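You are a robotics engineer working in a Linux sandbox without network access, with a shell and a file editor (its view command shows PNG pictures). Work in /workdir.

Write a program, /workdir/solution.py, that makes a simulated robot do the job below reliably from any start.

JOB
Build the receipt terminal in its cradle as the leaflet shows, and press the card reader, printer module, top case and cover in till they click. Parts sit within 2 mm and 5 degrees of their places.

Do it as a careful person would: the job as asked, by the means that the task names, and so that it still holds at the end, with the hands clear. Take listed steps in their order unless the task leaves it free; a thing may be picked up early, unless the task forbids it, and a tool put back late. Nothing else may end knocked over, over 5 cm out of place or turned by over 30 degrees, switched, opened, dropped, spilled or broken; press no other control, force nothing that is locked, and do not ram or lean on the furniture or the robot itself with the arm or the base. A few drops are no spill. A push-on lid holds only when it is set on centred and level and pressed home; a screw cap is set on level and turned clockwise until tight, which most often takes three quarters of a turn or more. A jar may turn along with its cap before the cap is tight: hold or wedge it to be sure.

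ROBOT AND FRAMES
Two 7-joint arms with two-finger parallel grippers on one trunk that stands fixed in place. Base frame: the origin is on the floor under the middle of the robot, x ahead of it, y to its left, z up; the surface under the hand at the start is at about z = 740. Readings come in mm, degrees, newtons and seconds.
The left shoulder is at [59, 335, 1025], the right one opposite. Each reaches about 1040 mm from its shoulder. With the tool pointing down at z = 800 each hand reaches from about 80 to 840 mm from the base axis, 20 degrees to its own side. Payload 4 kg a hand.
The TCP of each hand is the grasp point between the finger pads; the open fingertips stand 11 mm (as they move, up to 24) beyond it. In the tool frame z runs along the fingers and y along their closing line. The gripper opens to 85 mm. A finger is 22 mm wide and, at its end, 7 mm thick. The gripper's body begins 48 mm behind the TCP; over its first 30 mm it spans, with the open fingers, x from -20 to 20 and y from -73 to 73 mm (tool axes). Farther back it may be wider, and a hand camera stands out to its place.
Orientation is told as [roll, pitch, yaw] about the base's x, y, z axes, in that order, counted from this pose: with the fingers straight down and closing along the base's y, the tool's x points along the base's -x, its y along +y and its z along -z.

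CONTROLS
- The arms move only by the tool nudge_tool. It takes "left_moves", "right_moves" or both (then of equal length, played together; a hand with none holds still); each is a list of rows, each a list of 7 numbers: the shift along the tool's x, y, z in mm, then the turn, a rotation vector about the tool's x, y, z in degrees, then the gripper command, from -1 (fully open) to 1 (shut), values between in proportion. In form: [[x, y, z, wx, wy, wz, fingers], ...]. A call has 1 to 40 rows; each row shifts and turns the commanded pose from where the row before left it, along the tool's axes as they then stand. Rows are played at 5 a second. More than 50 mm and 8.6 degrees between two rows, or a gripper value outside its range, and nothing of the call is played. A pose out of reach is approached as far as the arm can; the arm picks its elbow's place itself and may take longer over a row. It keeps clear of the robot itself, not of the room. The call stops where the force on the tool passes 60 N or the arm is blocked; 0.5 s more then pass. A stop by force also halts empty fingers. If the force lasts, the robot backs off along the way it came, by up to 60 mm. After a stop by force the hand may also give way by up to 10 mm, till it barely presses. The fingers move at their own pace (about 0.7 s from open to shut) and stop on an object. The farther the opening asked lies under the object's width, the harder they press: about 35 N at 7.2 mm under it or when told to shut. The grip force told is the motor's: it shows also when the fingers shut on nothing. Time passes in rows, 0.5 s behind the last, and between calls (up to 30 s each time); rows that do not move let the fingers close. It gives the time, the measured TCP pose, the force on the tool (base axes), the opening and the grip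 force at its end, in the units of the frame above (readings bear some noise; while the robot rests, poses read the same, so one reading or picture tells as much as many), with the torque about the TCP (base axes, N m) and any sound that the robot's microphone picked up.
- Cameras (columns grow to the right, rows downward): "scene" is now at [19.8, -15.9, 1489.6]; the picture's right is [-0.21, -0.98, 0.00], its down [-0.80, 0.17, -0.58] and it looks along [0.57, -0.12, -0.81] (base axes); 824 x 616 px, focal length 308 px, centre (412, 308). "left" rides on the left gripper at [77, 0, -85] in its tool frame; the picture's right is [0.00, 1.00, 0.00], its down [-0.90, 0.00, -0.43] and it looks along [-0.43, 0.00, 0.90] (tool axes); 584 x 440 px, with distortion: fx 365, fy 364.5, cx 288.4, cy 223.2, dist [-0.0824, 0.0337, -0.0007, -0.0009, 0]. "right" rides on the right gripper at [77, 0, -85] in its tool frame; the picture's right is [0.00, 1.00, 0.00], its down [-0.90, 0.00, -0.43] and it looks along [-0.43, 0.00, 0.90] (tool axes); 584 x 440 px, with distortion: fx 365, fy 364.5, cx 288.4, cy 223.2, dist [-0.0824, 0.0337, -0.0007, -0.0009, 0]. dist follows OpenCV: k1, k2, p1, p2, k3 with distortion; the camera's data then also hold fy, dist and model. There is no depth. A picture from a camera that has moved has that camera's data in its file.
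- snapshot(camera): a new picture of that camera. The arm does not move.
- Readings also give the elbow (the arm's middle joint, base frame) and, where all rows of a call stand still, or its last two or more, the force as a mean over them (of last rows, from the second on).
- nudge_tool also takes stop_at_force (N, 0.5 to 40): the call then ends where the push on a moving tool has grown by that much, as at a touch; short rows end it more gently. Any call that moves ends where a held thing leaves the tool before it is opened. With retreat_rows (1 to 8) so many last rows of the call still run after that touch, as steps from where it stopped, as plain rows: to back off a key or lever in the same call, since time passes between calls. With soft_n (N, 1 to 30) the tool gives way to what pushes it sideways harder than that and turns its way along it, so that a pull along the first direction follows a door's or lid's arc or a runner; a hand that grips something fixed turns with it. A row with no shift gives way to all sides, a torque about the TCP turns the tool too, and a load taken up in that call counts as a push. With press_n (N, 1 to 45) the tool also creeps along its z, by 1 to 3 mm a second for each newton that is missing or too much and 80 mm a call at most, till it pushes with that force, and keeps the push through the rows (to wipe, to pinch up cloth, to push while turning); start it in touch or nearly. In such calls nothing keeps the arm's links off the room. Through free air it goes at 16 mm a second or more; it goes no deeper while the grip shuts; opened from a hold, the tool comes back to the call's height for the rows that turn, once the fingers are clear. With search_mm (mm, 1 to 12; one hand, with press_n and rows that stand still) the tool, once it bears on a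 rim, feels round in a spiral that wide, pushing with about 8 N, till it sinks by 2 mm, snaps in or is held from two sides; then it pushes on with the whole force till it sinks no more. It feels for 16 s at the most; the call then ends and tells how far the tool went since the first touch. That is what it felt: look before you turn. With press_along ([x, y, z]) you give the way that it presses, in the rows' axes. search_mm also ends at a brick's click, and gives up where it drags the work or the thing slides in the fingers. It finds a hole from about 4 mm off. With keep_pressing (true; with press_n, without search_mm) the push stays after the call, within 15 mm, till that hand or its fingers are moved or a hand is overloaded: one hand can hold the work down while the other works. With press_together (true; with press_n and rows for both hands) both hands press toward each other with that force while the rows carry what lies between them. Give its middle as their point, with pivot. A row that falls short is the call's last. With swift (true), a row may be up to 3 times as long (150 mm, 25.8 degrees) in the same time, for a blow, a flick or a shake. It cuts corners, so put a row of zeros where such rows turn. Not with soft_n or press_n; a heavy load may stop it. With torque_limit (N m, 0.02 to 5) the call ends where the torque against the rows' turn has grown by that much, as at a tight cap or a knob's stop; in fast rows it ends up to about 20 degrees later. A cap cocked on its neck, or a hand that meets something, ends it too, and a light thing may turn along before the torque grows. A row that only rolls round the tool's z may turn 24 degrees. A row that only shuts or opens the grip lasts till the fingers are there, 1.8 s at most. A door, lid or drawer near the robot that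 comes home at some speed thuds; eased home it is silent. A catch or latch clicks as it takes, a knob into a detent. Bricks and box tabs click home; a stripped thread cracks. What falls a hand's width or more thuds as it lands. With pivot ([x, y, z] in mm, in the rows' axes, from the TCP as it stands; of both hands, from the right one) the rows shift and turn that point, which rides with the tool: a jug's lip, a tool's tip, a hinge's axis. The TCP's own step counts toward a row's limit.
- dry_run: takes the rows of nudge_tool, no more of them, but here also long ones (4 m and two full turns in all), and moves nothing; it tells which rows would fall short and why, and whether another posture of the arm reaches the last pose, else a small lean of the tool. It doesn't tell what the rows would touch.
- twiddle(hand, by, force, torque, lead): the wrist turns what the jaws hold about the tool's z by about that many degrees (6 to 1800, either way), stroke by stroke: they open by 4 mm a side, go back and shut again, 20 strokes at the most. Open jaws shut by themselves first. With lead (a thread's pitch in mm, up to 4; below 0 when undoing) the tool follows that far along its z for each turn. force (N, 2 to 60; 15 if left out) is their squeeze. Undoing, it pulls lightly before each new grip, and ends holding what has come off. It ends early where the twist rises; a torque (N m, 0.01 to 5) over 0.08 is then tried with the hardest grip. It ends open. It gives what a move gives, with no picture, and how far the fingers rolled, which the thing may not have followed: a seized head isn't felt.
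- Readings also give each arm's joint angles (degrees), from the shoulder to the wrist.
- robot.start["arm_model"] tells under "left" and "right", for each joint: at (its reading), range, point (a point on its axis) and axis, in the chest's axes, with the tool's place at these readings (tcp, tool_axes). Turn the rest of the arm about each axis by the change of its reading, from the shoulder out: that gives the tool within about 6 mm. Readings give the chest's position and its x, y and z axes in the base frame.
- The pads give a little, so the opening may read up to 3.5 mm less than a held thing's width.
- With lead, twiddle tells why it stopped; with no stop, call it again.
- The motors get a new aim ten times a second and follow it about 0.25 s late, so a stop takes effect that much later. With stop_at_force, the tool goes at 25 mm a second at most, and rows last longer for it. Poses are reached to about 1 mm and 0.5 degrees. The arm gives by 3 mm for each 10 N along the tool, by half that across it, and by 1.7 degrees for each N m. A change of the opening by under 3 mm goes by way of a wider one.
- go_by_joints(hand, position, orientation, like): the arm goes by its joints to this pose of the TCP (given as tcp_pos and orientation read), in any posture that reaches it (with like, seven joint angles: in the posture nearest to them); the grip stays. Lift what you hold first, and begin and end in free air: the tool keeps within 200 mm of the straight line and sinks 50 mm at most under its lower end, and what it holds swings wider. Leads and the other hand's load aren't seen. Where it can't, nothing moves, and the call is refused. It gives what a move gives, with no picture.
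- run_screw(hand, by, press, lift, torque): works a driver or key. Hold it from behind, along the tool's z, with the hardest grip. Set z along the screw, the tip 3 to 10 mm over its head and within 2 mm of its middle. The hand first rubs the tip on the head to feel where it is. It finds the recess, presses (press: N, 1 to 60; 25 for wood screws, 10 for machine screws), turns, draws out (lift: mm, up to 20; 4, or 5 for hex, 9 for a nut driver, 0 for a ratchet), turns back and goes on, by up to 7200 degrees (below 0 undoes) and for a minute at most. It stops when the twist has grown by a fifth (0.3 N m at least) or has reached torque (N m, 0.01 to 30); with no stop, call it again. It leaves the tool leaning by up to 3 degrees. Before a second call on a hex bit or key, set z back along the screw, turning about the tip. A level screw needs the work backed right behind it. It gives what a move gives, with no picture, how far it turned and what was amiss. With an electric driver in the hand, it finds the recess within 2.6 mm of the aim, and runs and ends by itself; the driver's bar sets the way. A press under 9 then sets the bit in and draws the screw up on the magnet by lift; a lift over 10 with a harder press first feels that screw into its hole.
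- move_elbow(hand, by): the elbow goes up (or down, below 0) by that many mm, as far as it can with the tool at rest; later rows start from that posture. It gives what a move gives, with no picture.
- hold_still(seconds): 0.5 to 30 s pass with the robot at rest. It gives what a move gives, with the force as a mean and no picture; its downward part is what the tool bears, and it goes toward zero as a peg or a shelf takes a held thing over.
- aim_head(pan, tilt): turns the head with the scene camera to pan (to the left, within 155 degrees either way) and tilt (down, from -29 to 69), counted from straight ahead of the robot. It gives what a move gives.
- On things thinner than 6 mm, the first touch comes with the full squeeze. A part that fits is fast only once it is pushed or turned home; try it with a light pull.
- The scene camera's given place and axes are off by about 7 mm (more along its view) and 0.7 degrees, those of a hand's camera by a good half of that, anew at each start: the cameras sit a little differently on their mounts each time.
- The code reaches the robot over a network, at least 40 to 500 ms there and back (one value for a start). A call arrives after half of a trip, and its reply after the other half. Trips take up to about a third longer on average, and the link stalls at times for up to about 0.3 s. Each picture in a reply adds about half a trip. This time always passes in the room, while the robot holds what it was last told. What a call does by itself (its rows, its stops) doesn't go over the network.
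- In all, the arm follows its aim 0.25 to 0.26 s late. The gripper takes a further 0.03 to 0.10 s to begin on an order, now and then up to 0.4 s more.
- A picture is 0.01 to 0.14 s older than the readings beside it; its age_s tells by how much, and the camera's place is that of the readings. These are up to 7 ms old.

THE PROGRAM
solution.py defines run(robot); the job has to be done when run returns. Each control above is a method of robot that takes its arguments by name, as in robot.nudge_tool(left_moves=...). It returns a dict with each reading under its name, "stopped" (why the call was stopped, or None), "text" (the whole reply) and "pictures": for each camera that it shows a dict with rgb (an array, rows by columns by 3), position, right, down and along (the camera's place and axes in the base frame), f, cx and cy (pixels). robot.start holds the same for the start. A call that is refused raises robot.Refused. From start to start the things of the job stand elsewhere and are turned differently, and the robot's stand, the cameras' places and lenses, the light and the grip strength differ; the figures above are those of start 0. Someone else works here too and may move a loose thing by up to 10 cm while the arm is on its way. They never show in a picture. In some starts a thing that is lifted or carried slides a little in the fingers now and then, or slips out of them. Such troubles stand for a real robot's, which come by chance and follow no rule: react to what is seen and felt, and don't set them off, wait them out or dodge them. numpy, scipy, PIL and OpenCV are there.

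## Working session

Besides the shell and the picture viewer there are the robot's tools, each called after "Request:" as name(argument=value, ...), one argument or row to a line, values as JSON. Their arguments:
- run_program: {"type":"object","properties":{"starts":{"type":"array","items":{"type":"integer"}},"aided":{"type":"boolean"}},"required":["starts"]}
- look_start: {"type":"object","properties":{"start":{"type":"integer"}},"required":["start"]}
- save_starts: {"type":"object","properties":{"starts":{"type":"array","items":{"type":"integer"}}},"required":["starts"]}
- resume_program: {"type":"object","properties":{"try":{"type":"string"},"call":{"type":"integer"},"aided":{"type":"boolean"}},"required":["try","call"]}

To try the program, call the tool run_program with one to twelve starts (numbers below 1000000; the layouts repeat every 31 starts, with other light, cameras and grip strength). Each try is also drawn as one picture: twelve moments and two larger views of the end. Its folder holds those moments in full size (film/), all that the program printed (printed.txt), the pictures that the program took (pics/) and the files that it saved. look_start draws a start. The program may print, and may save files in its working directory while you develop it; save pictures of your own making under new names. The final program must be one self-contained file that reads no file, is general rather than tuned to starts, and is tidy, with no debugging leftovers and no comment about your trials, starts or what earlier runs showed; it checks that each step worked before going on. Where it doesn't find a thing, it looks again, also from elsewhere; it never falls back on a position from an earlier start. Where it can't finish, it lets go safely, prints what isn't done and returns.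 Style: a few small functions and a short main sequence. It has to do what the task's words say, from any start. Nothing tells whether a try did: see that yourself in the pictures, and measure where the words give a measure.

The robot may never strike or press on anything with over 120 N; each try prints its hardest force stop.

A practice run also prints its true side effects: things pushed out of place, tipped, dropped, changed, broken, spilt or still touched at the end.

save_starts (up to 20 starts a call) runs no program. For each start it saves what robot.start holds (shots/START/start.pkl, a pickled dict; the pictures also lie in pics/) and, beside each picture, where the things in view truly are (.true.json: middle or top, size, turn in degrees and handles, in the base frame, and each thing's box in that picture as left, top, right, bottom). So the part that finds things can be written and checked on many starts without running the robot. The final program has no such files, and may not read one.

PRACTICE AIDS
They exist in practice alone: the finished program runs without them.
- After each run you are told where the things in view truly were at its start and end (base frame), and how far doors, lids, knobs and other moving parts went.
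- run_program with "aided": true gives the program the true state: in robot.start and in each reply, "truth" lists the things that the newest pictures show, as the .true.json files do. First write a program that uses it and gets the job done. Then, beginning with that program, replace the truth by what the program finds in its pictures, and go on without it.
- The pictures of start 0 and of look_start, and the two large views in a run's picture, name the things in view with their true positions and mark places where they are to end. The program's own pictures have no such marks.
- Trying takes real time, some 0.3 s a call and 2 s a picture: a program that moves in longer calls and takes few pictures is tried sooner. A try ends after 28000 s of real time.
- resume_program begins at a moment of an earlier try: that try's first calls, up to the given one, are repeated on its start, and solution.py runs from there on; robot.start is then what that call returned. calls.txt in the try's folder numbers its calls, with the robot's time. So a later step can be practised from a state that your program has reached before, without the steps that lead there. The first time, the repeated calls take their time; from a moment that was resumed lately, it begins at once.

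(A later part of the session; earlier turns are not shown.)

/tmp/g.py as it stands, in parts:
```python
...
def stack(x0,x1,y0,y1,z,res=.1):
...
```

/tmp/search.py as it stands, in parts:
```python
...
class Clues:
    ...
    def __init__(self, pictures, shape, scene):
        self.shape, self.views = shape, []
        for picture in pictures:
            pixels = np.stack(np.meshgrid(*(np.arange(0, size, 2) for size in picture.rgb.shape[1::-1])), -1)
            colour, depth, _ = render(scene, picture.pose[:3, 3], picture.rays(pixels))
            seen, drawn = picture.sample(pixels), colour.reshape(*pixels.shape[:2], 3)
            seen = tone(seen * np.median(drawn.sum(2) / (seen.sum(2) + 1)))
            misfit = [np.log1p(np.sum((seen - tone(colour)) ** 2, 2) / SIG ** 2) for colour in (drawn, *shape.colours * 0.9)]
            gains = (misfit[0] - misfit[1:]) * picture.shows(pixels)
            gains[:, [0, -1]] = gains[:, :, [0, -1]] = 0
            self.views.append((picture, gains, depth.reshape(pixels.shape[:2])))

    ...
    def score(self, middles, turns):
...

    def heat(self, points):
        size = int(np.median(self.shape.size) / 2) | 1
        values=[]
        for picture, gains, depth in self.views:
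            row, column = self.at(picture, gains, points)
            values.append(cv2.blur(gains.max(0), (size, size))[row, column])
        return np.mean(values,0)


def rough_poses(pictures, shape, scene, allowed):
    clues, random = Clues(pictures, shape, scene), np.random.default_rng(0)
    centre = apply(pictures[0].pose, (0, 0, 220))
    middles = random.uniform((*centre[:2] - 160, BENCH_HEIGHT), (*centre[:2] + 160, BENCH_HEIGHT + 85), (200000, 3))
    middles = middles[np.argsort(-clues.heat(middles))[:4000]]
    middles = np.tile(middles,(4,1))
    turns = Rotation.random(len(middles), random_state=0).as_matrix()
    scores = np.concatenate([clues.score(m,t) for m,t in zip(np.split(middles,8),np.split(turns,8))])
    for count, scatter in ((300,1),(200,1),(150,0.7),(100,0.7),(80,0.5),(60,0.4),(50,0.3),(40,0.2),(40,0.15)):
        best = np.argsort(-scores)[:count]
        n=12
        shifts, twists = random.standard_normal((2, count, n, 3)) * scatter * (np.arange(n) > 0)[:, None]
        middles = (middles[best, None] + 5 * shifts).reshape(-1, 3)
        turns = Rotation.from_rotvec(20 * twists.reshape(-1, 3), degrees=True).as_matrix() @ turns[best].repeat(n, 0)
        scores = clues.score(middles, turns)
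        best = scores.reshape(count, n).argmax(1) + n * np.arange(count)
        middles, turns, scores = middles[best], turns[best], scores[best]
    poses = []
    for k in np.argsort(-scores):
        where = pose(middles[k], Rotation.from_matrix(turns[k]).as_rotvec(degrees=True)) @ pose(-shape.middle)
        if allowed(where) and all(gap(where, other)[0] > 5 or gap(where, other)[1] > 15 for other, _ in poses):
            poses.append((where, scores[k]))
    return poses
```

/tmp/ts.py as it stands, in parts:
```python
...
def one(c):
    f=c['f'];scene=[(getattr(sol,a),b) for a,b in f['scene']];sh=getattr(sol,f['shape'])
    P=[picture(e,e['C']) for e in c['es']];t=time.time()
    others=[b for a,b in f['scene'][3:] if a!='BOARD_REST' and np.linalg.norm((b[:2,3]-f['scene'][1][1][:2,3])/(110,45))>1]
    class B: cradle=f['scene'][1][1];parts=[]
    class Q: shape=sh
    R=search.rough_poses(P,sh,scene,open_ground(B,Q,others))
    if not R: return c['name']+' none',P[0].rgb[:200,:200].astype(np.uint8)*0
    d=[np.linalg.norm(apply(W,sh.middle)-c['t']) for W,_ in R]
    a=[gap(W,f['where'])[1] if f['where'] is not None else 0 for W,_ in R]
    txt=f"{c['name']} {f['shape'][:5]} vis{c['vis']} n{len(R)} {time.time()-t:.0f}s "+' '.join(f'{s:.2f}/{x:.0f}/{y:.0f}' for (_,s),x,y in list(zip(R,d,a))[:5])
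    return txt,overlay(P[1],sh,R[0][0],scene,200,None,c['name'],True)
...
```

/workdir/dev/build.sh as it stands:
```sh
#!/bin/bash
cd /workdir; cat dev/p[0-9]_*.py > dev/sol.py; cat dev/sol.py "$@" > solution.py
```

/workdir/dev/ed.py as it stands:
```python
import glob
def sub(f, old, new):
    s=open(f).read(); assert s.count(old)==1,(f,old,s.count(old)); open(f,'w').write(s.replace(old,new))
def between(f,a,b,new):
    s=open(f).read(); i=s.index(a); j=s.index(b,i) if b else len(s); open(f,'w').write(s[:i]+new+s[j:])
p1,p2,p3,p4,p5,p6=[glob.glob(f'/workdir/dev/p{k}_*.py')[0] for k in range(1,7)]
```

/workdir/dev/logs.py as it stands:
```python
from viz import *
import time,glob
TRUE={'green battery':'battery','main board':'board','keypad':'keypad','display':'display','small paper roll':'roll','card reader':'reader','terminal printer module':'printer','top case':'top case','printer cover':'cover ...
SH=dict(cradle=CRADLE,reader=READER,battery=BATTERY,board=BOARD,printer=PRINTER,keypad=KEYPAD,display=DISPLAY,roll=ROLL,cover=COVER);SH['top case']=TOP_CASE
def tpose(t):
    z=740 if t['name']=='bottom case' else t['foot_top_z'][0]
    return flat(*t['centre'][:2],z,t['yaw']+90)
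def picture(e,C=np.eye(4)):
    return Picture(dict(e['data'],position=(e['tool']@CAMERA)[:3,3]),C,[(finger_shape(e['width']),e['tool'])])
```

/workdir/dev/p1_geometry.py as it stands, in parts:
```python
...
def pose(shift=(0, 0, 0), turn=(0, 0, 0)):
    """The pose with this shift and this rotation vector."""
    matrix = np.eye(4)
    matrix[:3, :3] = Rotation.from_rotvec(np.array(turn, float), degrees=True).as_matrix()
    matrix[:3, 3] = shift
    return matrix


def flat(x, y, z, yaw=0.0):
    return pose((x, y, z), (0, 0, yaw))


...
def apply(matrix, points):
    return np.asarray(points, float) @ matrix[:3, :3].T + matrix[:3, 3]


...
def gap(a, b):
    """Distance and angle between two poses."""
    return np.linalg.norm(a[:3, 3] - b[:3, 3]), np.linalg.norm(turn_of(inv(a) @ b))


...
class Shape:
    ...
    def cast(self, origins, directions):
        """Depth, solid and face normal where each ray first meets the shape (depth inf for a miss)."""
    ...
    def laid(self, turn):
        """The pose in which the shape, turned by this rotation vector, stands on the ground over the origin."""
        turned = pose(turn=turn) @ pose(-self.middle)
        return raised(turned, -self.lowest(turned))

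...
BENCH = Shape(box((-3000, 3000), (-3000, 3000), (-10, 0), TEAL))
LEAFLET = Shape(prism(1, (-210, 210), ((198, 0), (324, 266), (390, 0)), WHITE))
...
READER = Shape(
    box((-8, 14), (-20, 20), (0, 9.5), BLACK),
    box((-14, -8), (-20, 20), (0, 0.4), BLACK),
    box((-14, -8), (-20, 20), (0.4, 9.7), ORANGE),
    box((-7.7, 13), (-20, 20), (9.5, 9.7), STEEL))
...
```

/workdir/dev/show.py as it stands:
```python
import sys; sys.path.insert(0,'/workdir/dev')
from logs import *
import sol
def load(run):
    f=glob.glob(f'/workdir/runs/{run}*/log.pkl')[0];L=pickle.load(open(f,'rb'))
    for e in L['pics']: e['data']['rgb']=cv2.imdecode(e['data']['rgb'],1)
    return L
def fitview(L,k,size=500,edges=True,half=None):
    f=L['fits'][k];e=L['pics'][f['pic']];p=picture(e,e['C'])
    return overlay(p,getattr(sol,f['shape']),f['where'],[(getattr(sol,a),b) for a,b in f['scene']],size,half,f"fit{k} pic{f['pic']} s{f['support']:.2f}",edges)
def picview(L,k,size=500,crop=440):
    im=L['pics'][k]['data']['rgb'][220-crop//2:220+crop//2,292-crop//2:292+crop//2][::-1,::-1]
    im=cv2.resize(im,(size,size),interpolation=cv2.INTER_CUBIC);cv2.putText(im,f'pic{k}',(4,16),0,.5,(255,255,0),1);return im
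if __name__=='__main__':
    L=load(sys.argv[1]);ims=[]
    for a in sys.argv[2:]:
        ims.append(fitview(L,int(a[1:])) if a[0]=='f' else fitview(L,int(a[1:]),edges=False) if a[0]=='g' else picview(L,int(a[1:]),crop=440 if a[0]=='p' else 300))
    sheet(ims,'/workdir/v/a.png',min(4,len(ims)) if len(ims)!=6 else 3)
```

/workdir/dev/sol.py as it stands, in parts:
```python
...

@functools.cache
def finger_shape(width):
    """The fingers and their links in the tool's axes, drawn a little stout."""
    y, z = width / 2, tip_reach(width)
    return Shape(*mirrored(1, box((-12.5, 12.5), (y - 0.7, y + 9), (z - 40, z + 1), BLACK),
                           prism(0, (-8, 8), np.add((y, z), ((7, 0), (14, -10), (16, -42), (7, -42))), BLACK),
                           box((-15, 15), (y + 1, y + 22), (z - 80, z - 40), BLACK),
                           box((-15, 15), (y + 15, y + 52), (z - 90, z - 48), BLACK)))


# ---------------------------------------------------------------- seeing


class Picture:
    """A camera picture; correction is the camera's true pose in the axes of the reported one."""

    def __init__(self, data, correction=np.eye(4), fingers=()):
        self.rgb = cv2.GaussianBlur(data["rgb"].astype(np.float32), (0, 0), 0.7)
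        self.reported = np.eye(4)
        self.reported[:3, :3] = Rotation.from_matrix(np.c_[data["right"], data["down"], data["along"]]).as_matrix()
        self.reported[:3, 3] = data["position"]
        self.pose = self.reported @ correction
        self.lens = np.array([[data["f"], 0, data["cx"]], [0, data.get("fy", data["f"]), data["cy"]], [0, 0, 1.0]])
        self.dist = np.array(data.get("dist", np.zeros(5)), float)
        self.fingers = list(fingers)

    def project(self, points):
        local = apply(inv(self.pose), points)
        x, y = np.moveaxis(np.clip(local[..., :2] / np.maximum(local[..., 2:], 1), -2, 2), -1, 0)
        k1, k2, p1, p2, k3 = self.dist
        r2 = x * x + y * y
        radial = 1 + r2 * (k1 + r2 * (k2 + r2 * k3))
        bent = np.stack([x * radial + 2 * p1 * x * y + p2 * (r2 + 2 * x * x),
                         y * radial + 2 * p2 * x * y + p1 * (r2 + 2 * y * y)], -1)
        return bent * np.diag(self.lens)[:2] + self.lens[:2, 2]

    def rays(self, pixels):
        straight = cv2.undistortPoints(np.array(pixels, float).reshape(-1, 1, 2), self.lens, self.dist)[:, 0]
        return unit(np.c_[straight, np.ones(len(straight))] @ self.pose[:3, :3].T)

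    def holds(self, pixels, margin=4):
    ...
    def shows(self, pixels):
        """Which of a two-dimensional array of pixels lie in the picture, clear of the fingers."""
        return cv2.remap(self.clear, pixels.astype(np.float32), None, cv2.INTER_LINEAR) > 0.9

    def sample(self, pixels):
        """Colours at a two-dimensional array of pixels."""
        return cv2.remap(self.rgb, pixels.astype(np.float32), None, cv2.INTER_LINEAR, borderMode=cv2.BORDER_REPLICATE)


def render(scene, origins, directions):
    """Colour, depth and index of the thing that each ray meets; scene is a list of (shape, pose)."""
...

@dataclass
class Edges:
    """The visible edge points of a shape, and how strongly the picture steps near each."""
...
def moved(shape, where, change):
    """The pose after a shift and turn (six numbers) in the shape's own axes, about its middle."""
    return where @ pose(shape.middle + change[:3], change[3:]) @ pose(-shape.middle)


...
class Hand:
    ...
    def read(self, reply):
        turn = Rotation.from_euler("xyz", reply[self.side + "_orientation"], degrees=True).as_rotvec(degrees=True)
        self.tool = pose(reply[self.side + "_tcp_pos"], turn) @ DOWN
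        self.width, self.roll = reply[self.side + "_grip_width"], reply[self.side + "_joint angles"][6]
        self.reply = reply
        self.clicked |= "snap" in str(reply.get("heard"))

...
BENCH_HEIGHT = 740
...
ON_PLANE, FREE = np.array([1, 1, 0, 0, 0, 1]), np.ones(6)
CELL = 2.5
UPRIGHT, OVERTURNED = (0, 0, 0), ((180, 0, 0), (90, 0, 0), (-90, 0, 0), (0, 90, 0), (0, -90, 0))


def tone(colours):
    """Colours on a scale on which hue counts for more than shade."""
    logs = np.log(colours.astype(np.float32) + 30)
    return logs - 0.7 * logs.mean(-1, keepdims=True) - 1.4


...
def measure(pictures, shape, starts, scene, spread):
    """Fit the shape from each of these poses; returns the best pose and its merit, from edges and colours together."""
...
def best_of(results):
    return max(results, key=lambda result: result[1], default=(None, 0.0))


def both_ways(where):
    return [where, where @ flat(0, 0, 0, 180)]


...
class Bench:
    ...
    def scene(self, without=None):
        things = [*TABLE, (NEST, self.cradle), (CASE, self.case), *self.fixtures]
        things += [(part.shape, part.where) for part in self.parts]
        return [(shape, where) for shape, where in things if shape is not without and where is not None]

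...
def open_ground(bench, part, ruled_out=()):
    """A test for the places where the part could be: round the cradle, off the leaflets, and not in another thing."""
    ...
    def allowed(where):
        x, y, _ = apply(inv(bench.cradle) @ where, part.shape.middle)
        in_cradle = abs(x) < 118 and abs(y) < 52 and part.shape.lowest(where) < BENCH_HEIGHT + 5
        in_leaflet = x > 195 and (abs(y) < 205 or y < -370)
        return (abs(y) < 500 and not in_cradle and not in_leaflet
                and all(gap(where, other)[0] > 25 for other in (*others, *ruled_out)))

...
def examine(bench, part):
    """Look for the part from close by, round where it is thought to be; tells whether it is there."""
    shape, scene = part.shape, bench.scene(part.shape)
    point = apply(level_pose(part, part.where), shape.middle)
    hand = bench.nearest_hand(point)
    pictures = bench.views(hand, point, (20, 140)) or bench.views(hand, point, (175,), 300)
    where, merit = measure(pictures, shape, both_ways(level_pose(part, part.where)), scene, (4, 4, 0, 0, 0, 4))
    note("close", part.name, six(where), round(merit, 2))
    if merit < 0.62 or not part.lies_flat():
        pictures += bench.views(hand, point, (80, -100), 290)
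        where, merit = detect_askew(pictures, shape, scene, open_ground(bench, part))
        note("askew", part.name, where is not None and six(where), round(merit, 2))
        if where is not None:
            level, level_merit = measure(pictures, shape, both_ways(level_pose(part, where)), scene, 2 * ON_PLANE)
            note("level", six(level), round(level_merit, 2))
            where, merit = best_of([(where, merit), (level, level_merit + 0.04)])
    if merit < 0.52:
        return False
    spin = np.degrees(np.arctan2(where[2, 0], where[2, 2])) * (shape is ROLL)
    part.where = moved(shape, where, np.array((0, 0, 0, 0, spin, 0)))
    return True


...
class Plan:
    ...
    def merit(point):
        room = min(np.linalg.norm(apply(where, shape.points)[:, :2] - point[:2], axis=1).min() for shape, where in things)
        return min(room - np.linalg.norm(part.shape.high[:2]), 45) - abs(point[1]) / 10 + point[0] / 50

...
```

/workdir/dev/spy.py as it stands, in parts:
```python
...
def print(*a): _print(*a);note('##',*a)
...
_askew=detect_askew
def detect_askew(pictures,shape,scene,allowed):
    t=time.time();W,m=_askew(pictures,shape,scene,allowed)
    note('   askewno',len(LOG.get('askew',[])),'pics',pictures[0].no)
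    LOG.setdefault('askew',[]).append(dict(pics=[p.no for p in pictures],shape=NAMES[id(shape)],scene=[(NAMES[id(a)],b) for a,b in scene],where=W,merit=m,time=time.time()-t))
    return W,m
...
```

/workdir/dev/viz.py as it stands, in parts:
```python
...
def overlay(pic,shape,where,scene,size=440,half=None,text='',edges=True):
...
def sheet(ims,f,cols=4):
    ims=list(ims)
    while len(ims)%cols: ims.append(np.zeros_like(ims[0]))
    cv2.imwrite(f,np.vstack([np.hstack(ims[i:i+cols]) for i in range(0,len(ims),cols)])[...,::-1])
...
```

View /workdir/v/a.png

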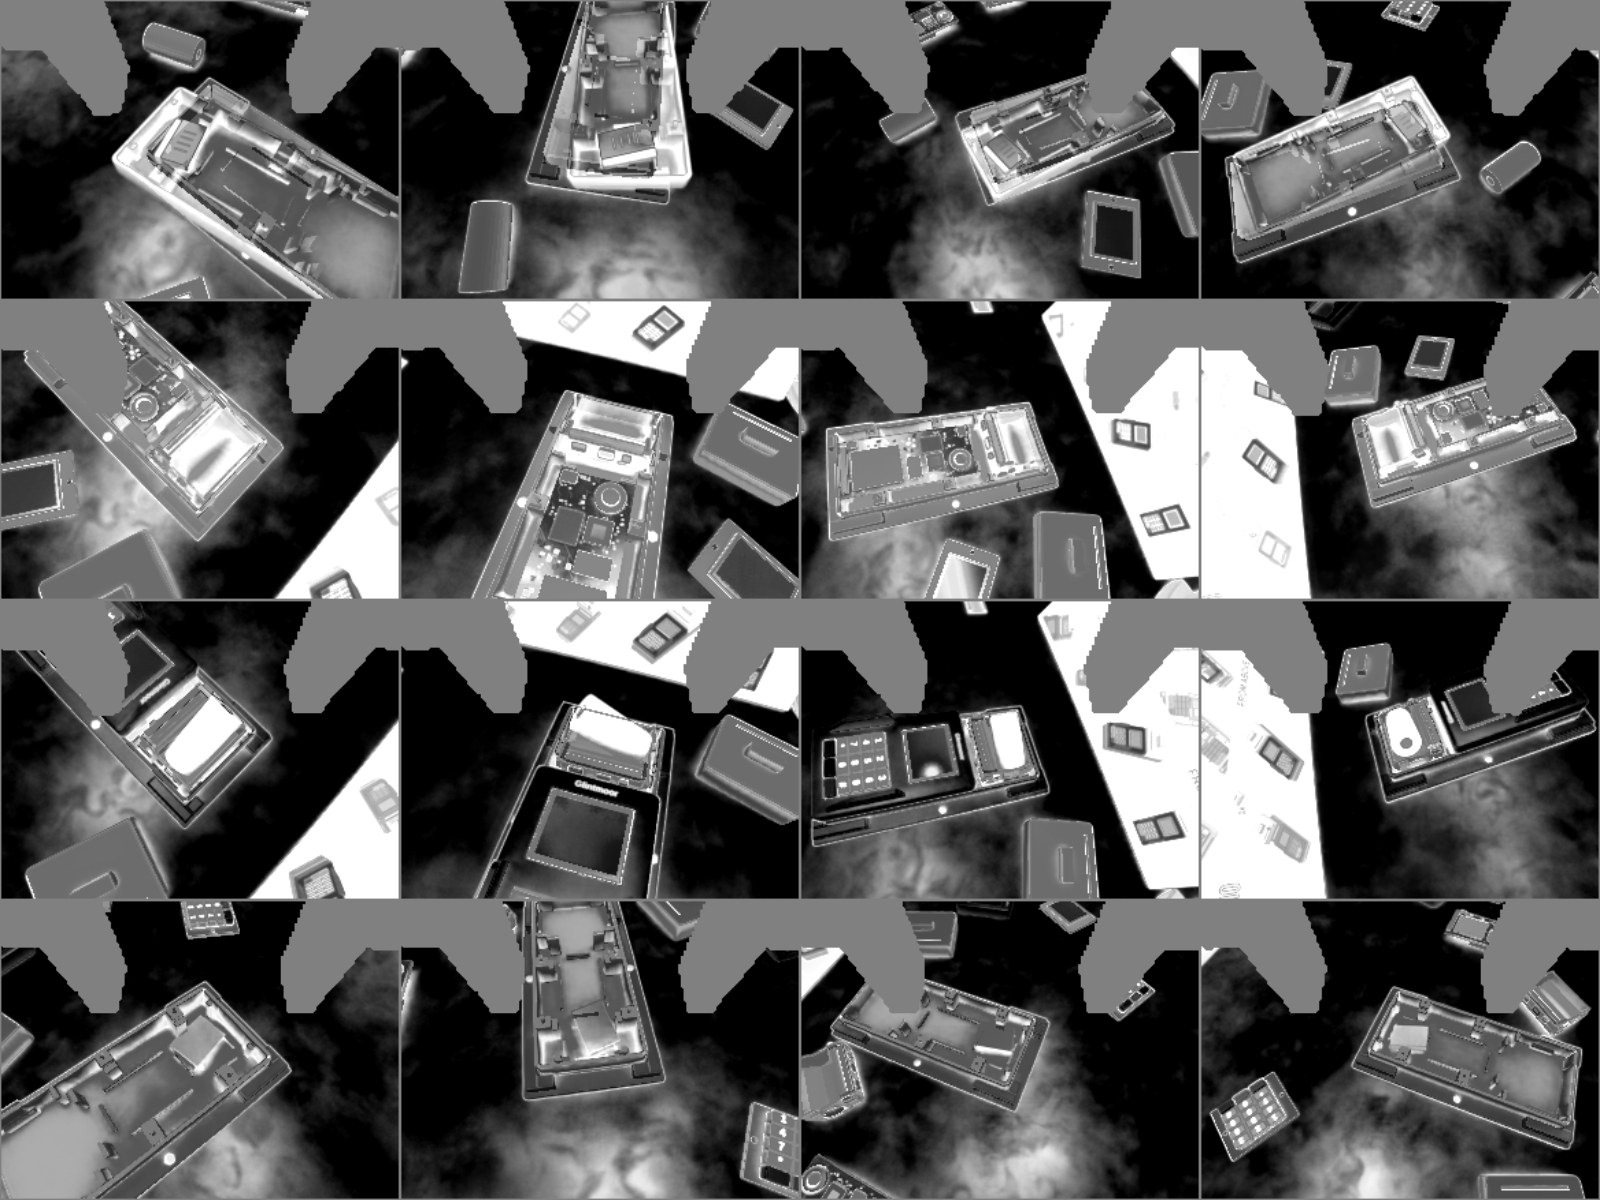

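```bash
cd /workdir; python - <<'E'
s=open('/tmp/search.py').read()
s=s.replace("""        self.shape, self.views = shape, []
""","""        self.shape, self.views = shape, []
        self.corner = apply(pictures[0].pose, (0, 0, 220))[:2] - 240
        above = np.dstack([self.corner + 2 * np.indices((240, 240)).transpose(1, 2, 0), np.full((240, 240), 1100)]).reshape(-1, 3)
        self.floor = cv2.erode(1100 - render(scene, above, np.tile((0, 0, -1.0), (len(above), 1)))[1].reshape(240, 240), np.ones((4, 4)))
""")
s=s.replace("""    def heat(""","""    def floor_at(self, points):
        return self.floor[tuple(np.moveaxis(np.clip((points[..., :2] - self.corner) / 2, 0, 239).astype(int), -1, 0))]

    def lifted(self, middles, turns):
        points = (self.shape.points[::len(self.shape.points) // 80] - self.shape.middle) @ turns.transpose(0, 2, 1) + middles[:, None]
        return middles + np.maximum((self.floor_at(points) - points[..., 2]).max(1) - 1, 0)[:, None] * (0, 0, 1)

    def heat(""")
s=s.replace("""    middles = middles[np.argsort""","""    middles = middles[middles[:, 2] > clues.floor_at(middles)]
    middles = middles[np.argsort""")
s=s.replace("""    scores = np.concatenate""","""    middles = clues.lifted(middles, turns)
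    scores = np.concatenate""")
s=s.replace("""        scores = clues.score(middles, turns)
""","""        middles = clues.lifted(middles, turns)
        scores = clues.score(middles, turns)
""")
s=s.replace("allowed(where) and ","")
open('/tmp/search.py','w').write(s)
s=open('/tmp/ts.py').read()
s=s.replace("R=search.rough_poses(P,sh,scene,","R=search.rough_poses(P,sh,scene+[(LEAFLET,B.cradle)],")
open('/tmp/ts.py','w').write(s)
E
python /tmp/ts.py
```

```text
14.11:0 READE vis4 n22 8s 1.48/1/4 1.15/1/22 0.88/4/18 0.87/6/22 0.85/8/14
14.11:1 BATTE vis4 n13 8s 0.77/2/112 0.69/2/107 0.61/4/115 0.61/4/117 0.60/5/103
14.6:0 READE vis4 n31 6s 1.03/3/11 0.90/4/12 0.82/5/15 0.66/5/26 0.38/25/179
14.6:6 READE vis4 n27 6s 1.63/33/159 1.62/34/169 1.59/35/120 1.58/31/74 1.57/35/135
14.6:7 READE vis4 n20 7s 1.87/32/168 1.86/33/173 1.85/35/128 1.80/33/173 1.79/33/154
15.11:0 READE vis4 n13 7s 1.51/3/137 1.38/2/138 1.04/8/128 1.01/3/161 0.99/3/131
15.18:0 READE vis4 n26 7s 1.15/1/9 0.91/3/10 0.70/6/15 0.54/7/26 0.01/8/40
15.18:1 BATTE vis4 n5 9s 1.22/1/179 1.16/1/3 1.02/3/13 0.93/5/14 0.87/4/176
15.18:2 BATTE vis3 n38 7s 0.56/36/164 0.50/35/152 0.50/45/149 0.50/24/156 0.42/47/155
15.18:3 BOARD vis4 n10 7s 0.98/3/6 0.93/2/10 0.89/4/10 0.85/5/18 0.83/8/6
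15.18:5 BOARD vis4 n12 7s 0.91/2/2 0.86/2/15 0.86/7/11 0.77/4/18 0.70/7/29
15.18:6 PRINT vis4 n21 9s 2.74/4/4 2.70/11/156 2.70/14/156 2.69/7/169 2.67/9/164
15.18:7 KEYPA vis4 n9 7s 1.60/1/12 1.38/4/9 1.37/2/12 1.25/7/16 1.05/5/17
15.18:8 DISPL vis4 n7 6s 3.26/3/180 3.15/3/5 2.74/8/177 2.51/8/4 2.51/10/179
15.18:9 DISPL vis4 n15 7s 1.68/5/172 1.57/4/175 1.56/4/171 1.55/4/38 1.51/4/44
15.18:10 DISPL vis3 n10 6s 2.07/3/171 2.06/7/172 1.95/10/180 1.86/7/175 1.84/8/175
15.6:0 READE vis4 n22 5s 1.52/10/176 1.47/7/175 1.39/10/169 1.19/18/180 1.15/15/171
15.6:1 BATTE vis4 n15 6s 1.33/1/7 1.27/2/176 1.14/2/174 0.97/4/178 0.97/4/175
15.6:2 BOARD vis4 n20 6s 1.08/3/10 0.75/9/9 0.74/4/24 0.72/5/7 0.63/11/27
15.6:3 PRINT vis4 n21 6s 1.93/1/17 1.86/5/25 1.79/5/176 1.75/6/15 1.74/7/176
15.6:4 KEYPA vis4 n8 5s 1.53/2/6 1.22/1/9 0.69/6/21 0.59/7/19 0.44/6/26
15.6:5 DISPL vis4 n8 5s 2.89/4/5 2.67/4/178 2.49/7/176 2.36/8/11 2.20/7/14
15.6:6 DISPL vis4 n8 7s 2.55/1/3 2.31/2/177 2.09/4/16 2.02/6/6 1.90/9/6
15.6:7 DISPL vis4 n8 4s 3.13/2/178 3.12/3/5 2.58/7/173 2.48/8/177 2.47/8/13
15.6:8 DISPL vis4 n6 5s 3.57/3/179 3.30/4/7 2.98/8/178 2.92/8/179 2.82/7/15
15.6:9 TOP_C vis4 n38 8s 0.89/6/8 0.86/8/7 0.76/9/175 0.64/13/179 0.62/3/166
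15.6:11 ROLL vis4 n28 7s 3.80/2/72 3.79/3/165 3.78/2/178 3.77/3/177 3.74/3/43
15.6:12 ROLL vis4 n29 7s 3.77/1/177 3.73/0/96 3.68/1/79 3.60/1/179 3.57/3/177
15.9:0 READE vis4 n24 5s 0.83/21/176 0.82/19/168 0.81/20/21 0.78/19/179 0.78/18/27
```

View /workdir/v/a.png

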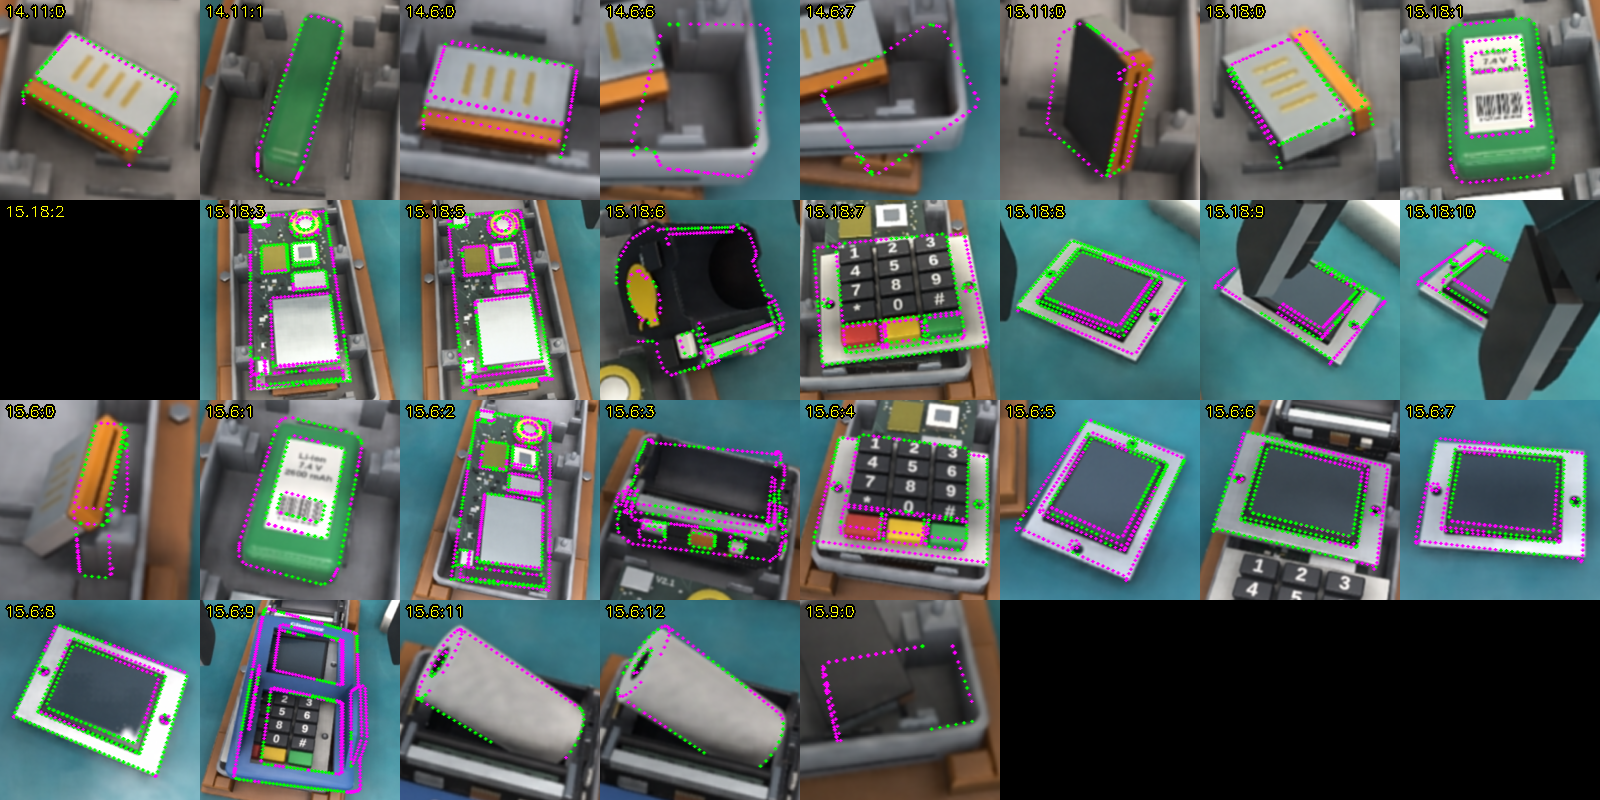

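```bash
cd /workdir; PYTHONPATH=dev python - <<'E'
from ed import *
between(p4,'@functools.cache\ndef top_view',None,'''@functools.cache
def top_view(shape, yaw):
    """The shape on the bench from straight above: three planes of contrast, rows along x and columns along y."""
    where = flat(0, 0, 0, yaw) @ shape.laid(UPRIGHT)
    half = np.abs(apply(where, shape.corners)).max(0) + 7
    x, y = (np.arange(-round(h / CELL), round(h / CELL) + 1) * CELL for h in half[:2])
    view = tone(cv2.GaussianBlur(from_above([(shape, where), (BENCH, np.eye(4))], x, y)[0], (0, 0), 0.6))
    return (view - view.mean((0, 1))).transpose(2, 0, 1)


def match_maps(picture, shape, grid):
    """For each heading, how like the shape's top view the picture is round each point of this level grid."""
    pixels = picture.project(grid)
    view, shown = tone(cv2.GaussianBlur(picture.sample(pixels), (0, 0), 0.6)), picture.shows(pixels)
    view[~shown] = np.median(view[shown], axis=0)
    spectrum, squares, maps = rfft2(view.transpose(2, 0, 1)), np.sum(view ** 2, 2), []
    for yaw in range(0, 360, 12):
        template = top_view(shape, yaw)
        size = np.array(template.shape[1:])
        product = irfft2(np.sum(spectrum * rfft2(template, view.shape[:2]).conj(), 0)) / size.prod()
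        means, power = (cv2.blur(a, size[::-1].tolist()) for a in (view, squares))
        drawn = 3 * np.mean(template ** 2)
        seen = np.maximum(power - np.einsum("rck,rck->rc", means, means), 0.2 * drawn)
        maps.append(np.pad(product[:1 - size[0], :1 - size[1]], np.c_[size // 2, size // 2]) / np.sqrt(drawn * seen))
    return np.array(maps)


def sightings(picture, shape, height):
    """Where the picture looks most like the shape standing level at this height, as (match, pose)."""
    eye, ahead = picture.pose[:3, 3], picture.pose[:3, 2]
    middle = eye + ahead * (height + shape.top - eye[2]) / ahead[2]
    grid = middle + CELL * np.dstack([*np.indices((256, 256)) - 128, np.zeros((256, 256))])
    maps = match_maps(picture, shape, grid)
    best, yaws = maps.max(0), 12 * maps.argmax(0)
    peaks = zip(*np.nonzero((best == cv2.dilate(best, np.ones((11, 11)))) & (best > 0.12)))
    return [(best[peak], flat(*grid[peak][:2], height, yaws[peak]) @ shape.laid(UPRIGHT)) for peak in peaks]


def detect(pictures, shape, heights, scene, allowed=lambda where: True):
    """The shape's most likely level pose in any one of these pictures, among those allowed, and its merit."""
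    found = [(match, where, picture) for picture in pictures for height in heights
             for match, where in sightings(picture, shape, height) if allowed(where)]
    results = []
    for _, where, picture in sorted(found, key=lambda sighting: -sighting[0])[:16]:
        results.append(measure([picture], shape, both_ways(where), scene, (4, 4, 0, 0, 0, 6)))
        if len(results) > 3 and best_of(results)[1] > 0.7:
            break
    return best_of(results)


@functools.cache
def aspects(shape):
    """Lines of sight from all sides, each with points spread over what shows of the shape, their solids and area."""
    radius, result = np.linalg.norm(shape.size) / 2, []
    plane = np.stack(np.meshgrid(*[np.linspace(-radius, radius, 36)] * 2), -1).reshape(-1, 2)
    for *across, sight in Rotation.random(500, 0).as_matrix():
        origins = shape.middle + radius * sight + plane @ across
        depth, solid, _ = shape.cast(origins, np.tile(-sight, (len(origins), 1)))
        hits = np.flatnonzero(depth < np.inf)
        some = np.resize(np.random.default_rng(0).permutation(hits), 120)
        result.append((sight, origins[some] - depth[some, None] * sight - shape.middle, solid[some], len(hits)))
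    return [np.array(column) for column in zip(*result)]


def colour_clues(picture, shape, scene):
    """For every other pixel, how much better each solid's colour explains it than the scene, and the scene's depth."""
    pixels = np.stack(np.meshgrid(*(np.arange(0, size, 2) for size in picture.rgb.shape[1::-1])), -1)
    drawn, depth, _ = render(scene, picture.pose[:3, 3], picture.rays(pixels))
    seen, drawn = picture.sample(pixels), drawn.reshape(*pixels.shape[:2], 3)
    seen = tone(seen * np.median(drawn.sum(2) / (seen.sum(2) + 1)))
    lit, shaded, *own = (np.log1p(70 * np.sum((seen - tone(colour)) ** 2, 2))
                         for colour in (drawn, SHADE * drawn, *0.9 * shape.colours))
    clues = (np.minimum(lit, shaded) - own) * picture.shows(pixels)
    clues[:, [0, -1]] = clues[:, :, [0, -1]] = 0
    return clues, depth.reshape(pixels.shape[:2])


def cells_at(coordinates, table):
    """The indices of the table's cells, each two units wide, at these coordinates."""
    return tuple(np.moveaxis(np.clip(coordinates / 2 + 0.5, 0, np.array(table.shape) - 1).astype(int), -1, 0))


class Search:
    """Tries many poses of a shape at once, given as middles and rotation matrices, on the colours of some pictures."""

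    def __init__(self, pictures, shape, scene):
        self.shape, self.views = shape, [(picture, *colour_clues(picture, shape, scene)) for picture in pictures]
        self.corner = apply(pictures[0].pose, (0, 0, 220))[:2] - 240
        self.floor = cv2.erode(from_above(scene, *(self.corner[:, None] + np.arange(0, 480, 2)))[1], np.ones((4, 4)))

    def height_of(self, points):
        return points[..., 2] - self.floor[cells_at(points[..., :2] - self.corner, self.floor)]

    def likely_places(self, points, count):
        """Those of the points that are in the open and show the most of the shape's colours round them."""
        points, size = points[self.height_of(points) > 0], [int(np.median(self.shape.size) / 2)] * 2
        heat = sum(cv2.blur(clues.max(0), size)[cells_at(picture.project(points)[:, ::-1], depth)]
                   for picture, clues, depth in self.views)
        return points[np.argsort(-heat)[:count]]

    def rate(self, middles, turns):
        """Lift each pose out of the things under it; returns the middles and how well the pictures bear them out."""
        outline = self.shape.points[::len(self.shape.points) // 80] - self.shape.middle
        sunk = -self.height_of(outline @ turns.transpose(0, 2, 1) + middles[:, None]).min(1)
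        middles, scores = middles + np.outer(np.maximum(sunk - 1, 0), (0, 0, 1)), 0
        sights, points, solids, areas = aspects(self.shape)
        for picture, clues, depth in self.views:
            eye = picture.pose[:3, 3]
            side = (np.einsum("nij,ni->nj", turns, eye - middles) @ sights.T).argmax(1)
            world = points[side] @ turns.transpose(0, 2, 1) + middles[:, None]
            cells = cells_at(picture.project(world)[..., ::-1], depth)
            in_front = np.linalg.norm(world - eye, axis=2) < depth[cells] + 3
            scores += areas[side] * np.mean(clues[(solids[side], *cells)] * in_front, 1)
        return middles, scores

    def rough_poses(self):
        """Distinct poses that suit the pictures, the best first: random ones, each bettered by smaller and smaller steps."""
        random = np.random.default_rng(0)
        middles = self.likely_places(random.uniform((80, 80, 0), (400, 400, 85), (200000, 3)) + (*self.corner, BENCH_HEIGHT), 4000)
        turns, scatter = Rotation.random(len(middles), 0).as_matrix(), 10.0
        for count in (500, 300, 200, 150, 100, 80, 60, 50, 50, 50):
            shifts, twists = random.standard_normal((2, 12, len(middles), 3)) * (np.arange(12) > 0)[:, None, None]
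            turns = np.array([Rotation.from_rotvec(0.35 * scatter * twist).as_matrix() @ turns for twist in twists])
            middles, scores = map(np.array, zip(*map(self.rate, middles + 5 * min(scatter, 1) * shifts, turns)))
            order = np.argsort(-scores.max(0))[:count]
            best = scores.argmax(0)[order], order
            middles, turns, scatter = middles[best], turns[best], min(0.8 * scatter, 1.2)
        poses = []
        for middle, turn in zip(middles, Rotation.from_matrix(turns).as_rotvec(degrees=True)):
            where = pose(middle, turn) @ pose(-self.shape.middle)
            if all(np.any(np.greater(gap(where, other), (8, 20))) for other in poses):
                poses.append(where)
        return poses


def detect_askew(pictures, shape, scene):
    """The pose and merit of a shape that may lie anyhow and on other things, from views of one place from all sides."""
    results = []
    for start in Search(pictures, shape, scene).rough_poses()[:12]:
        results.append(measure(pictures, shape, [start], scene, (3, 3, 3, 7, 7, 7)))
        if len(results) > 3 and best_of(results)[1] > 0.75:
            break
    for where, _ in sorted(results, key=lambda result: -result[1])[:2]:
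        flips = [moved(shape, where, np.r_[0, 0, 0, flip]) for flip in (UPRIGHT, *180 * np.eye(3))]
        results.append(measure(pictures, shape, flips, scene, (2, 2, 2, 4, 4, 4)))
    return best_of(results)
''')
sub(p4,"CELL = 2.5\n","CELL = 2.5\nSHADE = 0.7\n")
sub(p2,'''@dataclass
class Edges:''','''def from_above(scene, x, y):
    """The scene's colours and heights on the grid of these coordinates."""
    origins = np.stack(np.meshgrid(x, y, 2000, indexing="ij"), -1).reshape(-1, 3)
    colour, depth, _ = render(scene, origins, np.tile((0, 0, -1.0), (len(origins), 1)))
    return colour.reshape(len(x), len(y), 3), 2000 - depth.reshape(len(x), len(y))


@dataclass
class Edges:''')
sub(p5,"detect_askew(pictures, shape, scene, open_ground(bench, part))","detect_askew(pictures, shape, [*scene, (LEAFLET, bench.cradle)])")
sub('dev/spy.py','''def detect_askew(pictures,shape,scene,allowed):
    t=time.time();W,m=_askew(pictures,shape,scene,allowed)''','''def detect_askew(pictures,shape,scene):
    t=time.time();W,m=_askew(pictures,shape,scene)''')
E
bash dev/build.sh dev/spy.py
cat > dev/t_askew.py <<'E'
import sys,os; os.environ['OMP_NUM_THREADS']='1';os.environ['OPENBLAS_NUM_THREADS']='1';sys.path.insert(0,'/workdir/dev');sys.path.insert(0,'/tmp')
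from show import *
from multiprocessing import Pool
cv2.setNumThreads(1)
C=pickle.load(open('/workdir/dev/askew_cases.pkl','rb'))
if os.environ.get('SHADE'): sol.SHADE=float(os.environ['SHADE'])
def one(c):
    f=c['f'];scene=[(getattr(sol,a),b) for a,b in f['scene']];sh=getattr(sol,f['shape'])
    if scene[-1][0] is not LEAFLET: scene+=[(LEAFLET,scene[1][1])]
    P=[picture(e,e['C']) for e in c['es']];t=time.time()
    W,m=detect_askew(P,sh,scene)
    txt=f"{c['name']} {f['shape'][:5]} vis{c['vis']} {time.time()-t:.0f}s m {m:.2f} d {np.linalg.norm(apply(W,sh.middle)-c['t']):.1f} up {W[2,:3].round(2)}"
    return txt,overlay(P[1],sh,W,scene,200,None,c['name'],True)
sel=[c for c in C if (len(sys.argv)<2 and c['name'] not in('14.6:6','14.6:7') or c['name'] in sys.argv[1:])];ims=[]
for txt,im in Pool(2).imap(one,sel): print(txt,flush=True);ims.append(im)
sheet(ims,'/workdir/v/a.png',8)
E
python dev/t_askew.py
```

```text
14.11:0 READE vis4 17s m 0.84 d 0.4 up [-0.01  0.01  1.  ]
14.11:1 BATTE vis4 18s m 0.70 d 0.5 up [ 0.05 -0.99  0.15]
14.11:2 BATTE vis1 11s m -0.03 d 106.2 up [0.   0.44 0.9 ]
14.11:4 BATTE vis0 15s m 0.15 d 445.3 up [-0.21 -0.79  0.58]
14.6:0 READE vis4 14s m 0.82 d 0.9 up [0.02 0.   1.  ]
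15.11:0 READE vis4 16s m 0.79 d 1.0 up [-0.34  0.92 -0.21]
15.18:0 READE vis4 16s m 0.87 d 1.2 up [0.11 0.19 0.97]
15.18:1 BATTE vis4 16s m 0.84 d 0.8 up [-0.12  0.02  0.99]
15.18:2 BATTE vis3 15s m 0.59 d 32.6 up [0.85 0.49 0.21]
15.18:3 BOARD vis4 23s m 0.73 d 0.9 up [ 0.05 -0.    1.  ]
15.18:4 BOARD vis1 13s m 0.39 d 398.0 up [ 0.13 -0.64 -0.76]
15.18:5 BOARD vis4 23s m 0.73 d 1.1 up [ 0.05 -0.01  1.  ]
15.18:6 PRINT vis4 23s m 0.75 d 1.7 up [0.37 0.63 0.68]
15.18:7 KEYPA vis4 16s m 0.83 d 0.6 up [ 0.01 -0.1   0.99]
15.18:8 DISPL vis4 12s m 0.89 d 0.4 up [0.01 0.   1.  ]
15.18:9 DISPL vis4 15s m 0.87 d 0.3 up [ 0. -0.  1.]
15.18:10 DISPL vis3 14s m 0.91 d 0.2 up [ 0.   -0.01  1.  ]
15.18:11 DISPL vis0 11s m 0.70 d 348.4 up [-0.01  0.   -1.  ]
15.6:0 READE vis4 16s m 0.74 d 6.7 up [-0.98 -0.14 -0.15]
15.6:1 BATTE vis4 14s m 0.82 d 0.7 up [-0.12 -0.01  0.99]
15.6:2 BOARD vis4 16s m 0.78 d 1.1 up [-0.01  0.26  0.96]
15.6:3 PRINT vis4 20s m 0.76 d 0.7 up [-0.2   0.    0.98]
15.6:4 KEYPA vis4 14s m 0.81 d 0.1 up [0.04 0.08 1.  ]
15.6:5 DISPL vis4 13s m 0.85 d 0.8 up [0.01 0.   1.  ]
15.6:6 DISPL vis4 15s m 0.82 d 0.9 up [0.01 0.1  1.  ]
15.6:7 DISPL vis4 12s m 0.83 d 0.3 up [ 0.01 -0.    1.  ]
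15.6:8 DISPL vis4 11s m 0.85 d 0.8 up [ 0. -0.  1.]
15.6:9 TOP_C vis4 31s m 0.82 d 0.4 up [0.01 0.16 0.99]
15.6:10 TOP_C vis1 20s m 0.08 d 64.2 up [-0.95  0.09 -0.28]
15.6:11 ROLL vis4 18s m 0.90 d 0.8 up [-0.84 -0.51 -0.18]
15.6:12 ROLL vis4 17s m 0.90 d 0.8 up [-0.83  0.52 -0.2 ]
15.9:0 READE vis4 12s m 0.08 d 185.0 up [-0.66 -0.69 -0.3 ]
```

View /workdir/v/a.png

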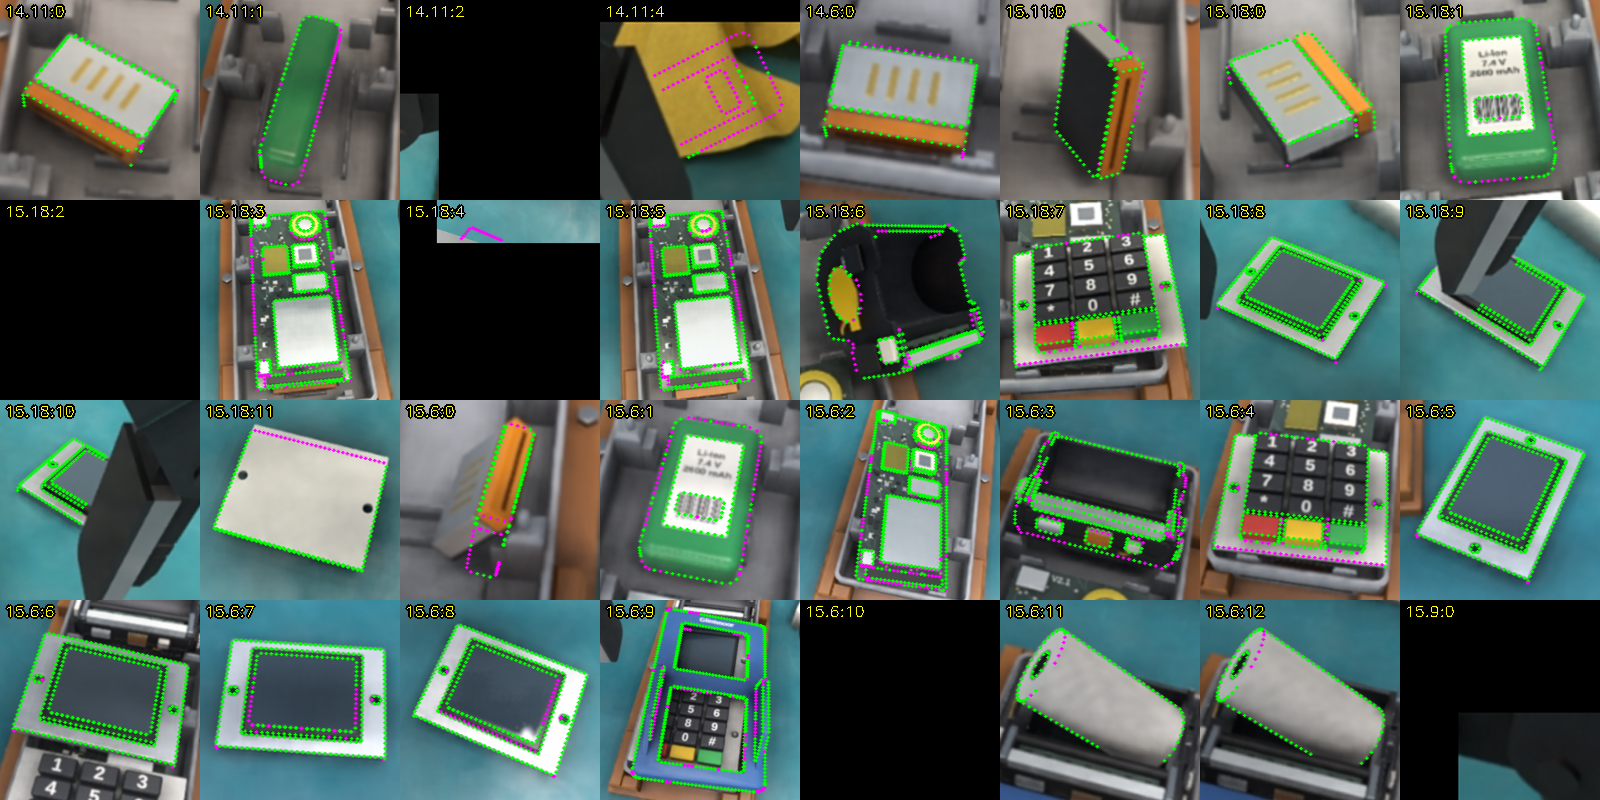

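```bash
cd /workdir; cat > /tmp/z.py <<'E'
import sys; sys.path.insert(0,'/workdir/dev')
from show import *
C=pickle.load(open('/workdir/dev/askew_cases.pkl','rb'));ims=[]
for c in C:
  if c['name'] in sys.argv[1:]:
    for e in c['es']:
        p=picture(e,e['C']);p.rgb=e['data']['rgb'].astype(np.float32)
        ims.append(overlay(p,READER,pose(c['t']-READER.middle),[],320,None,c['name'],False))
sheet(ims,'/workdir/v/a.png',4)
E
python /tmp/z.py 15.6:0 15.9:0 15.11:0 15.18:0
```

```text
(no output)
```

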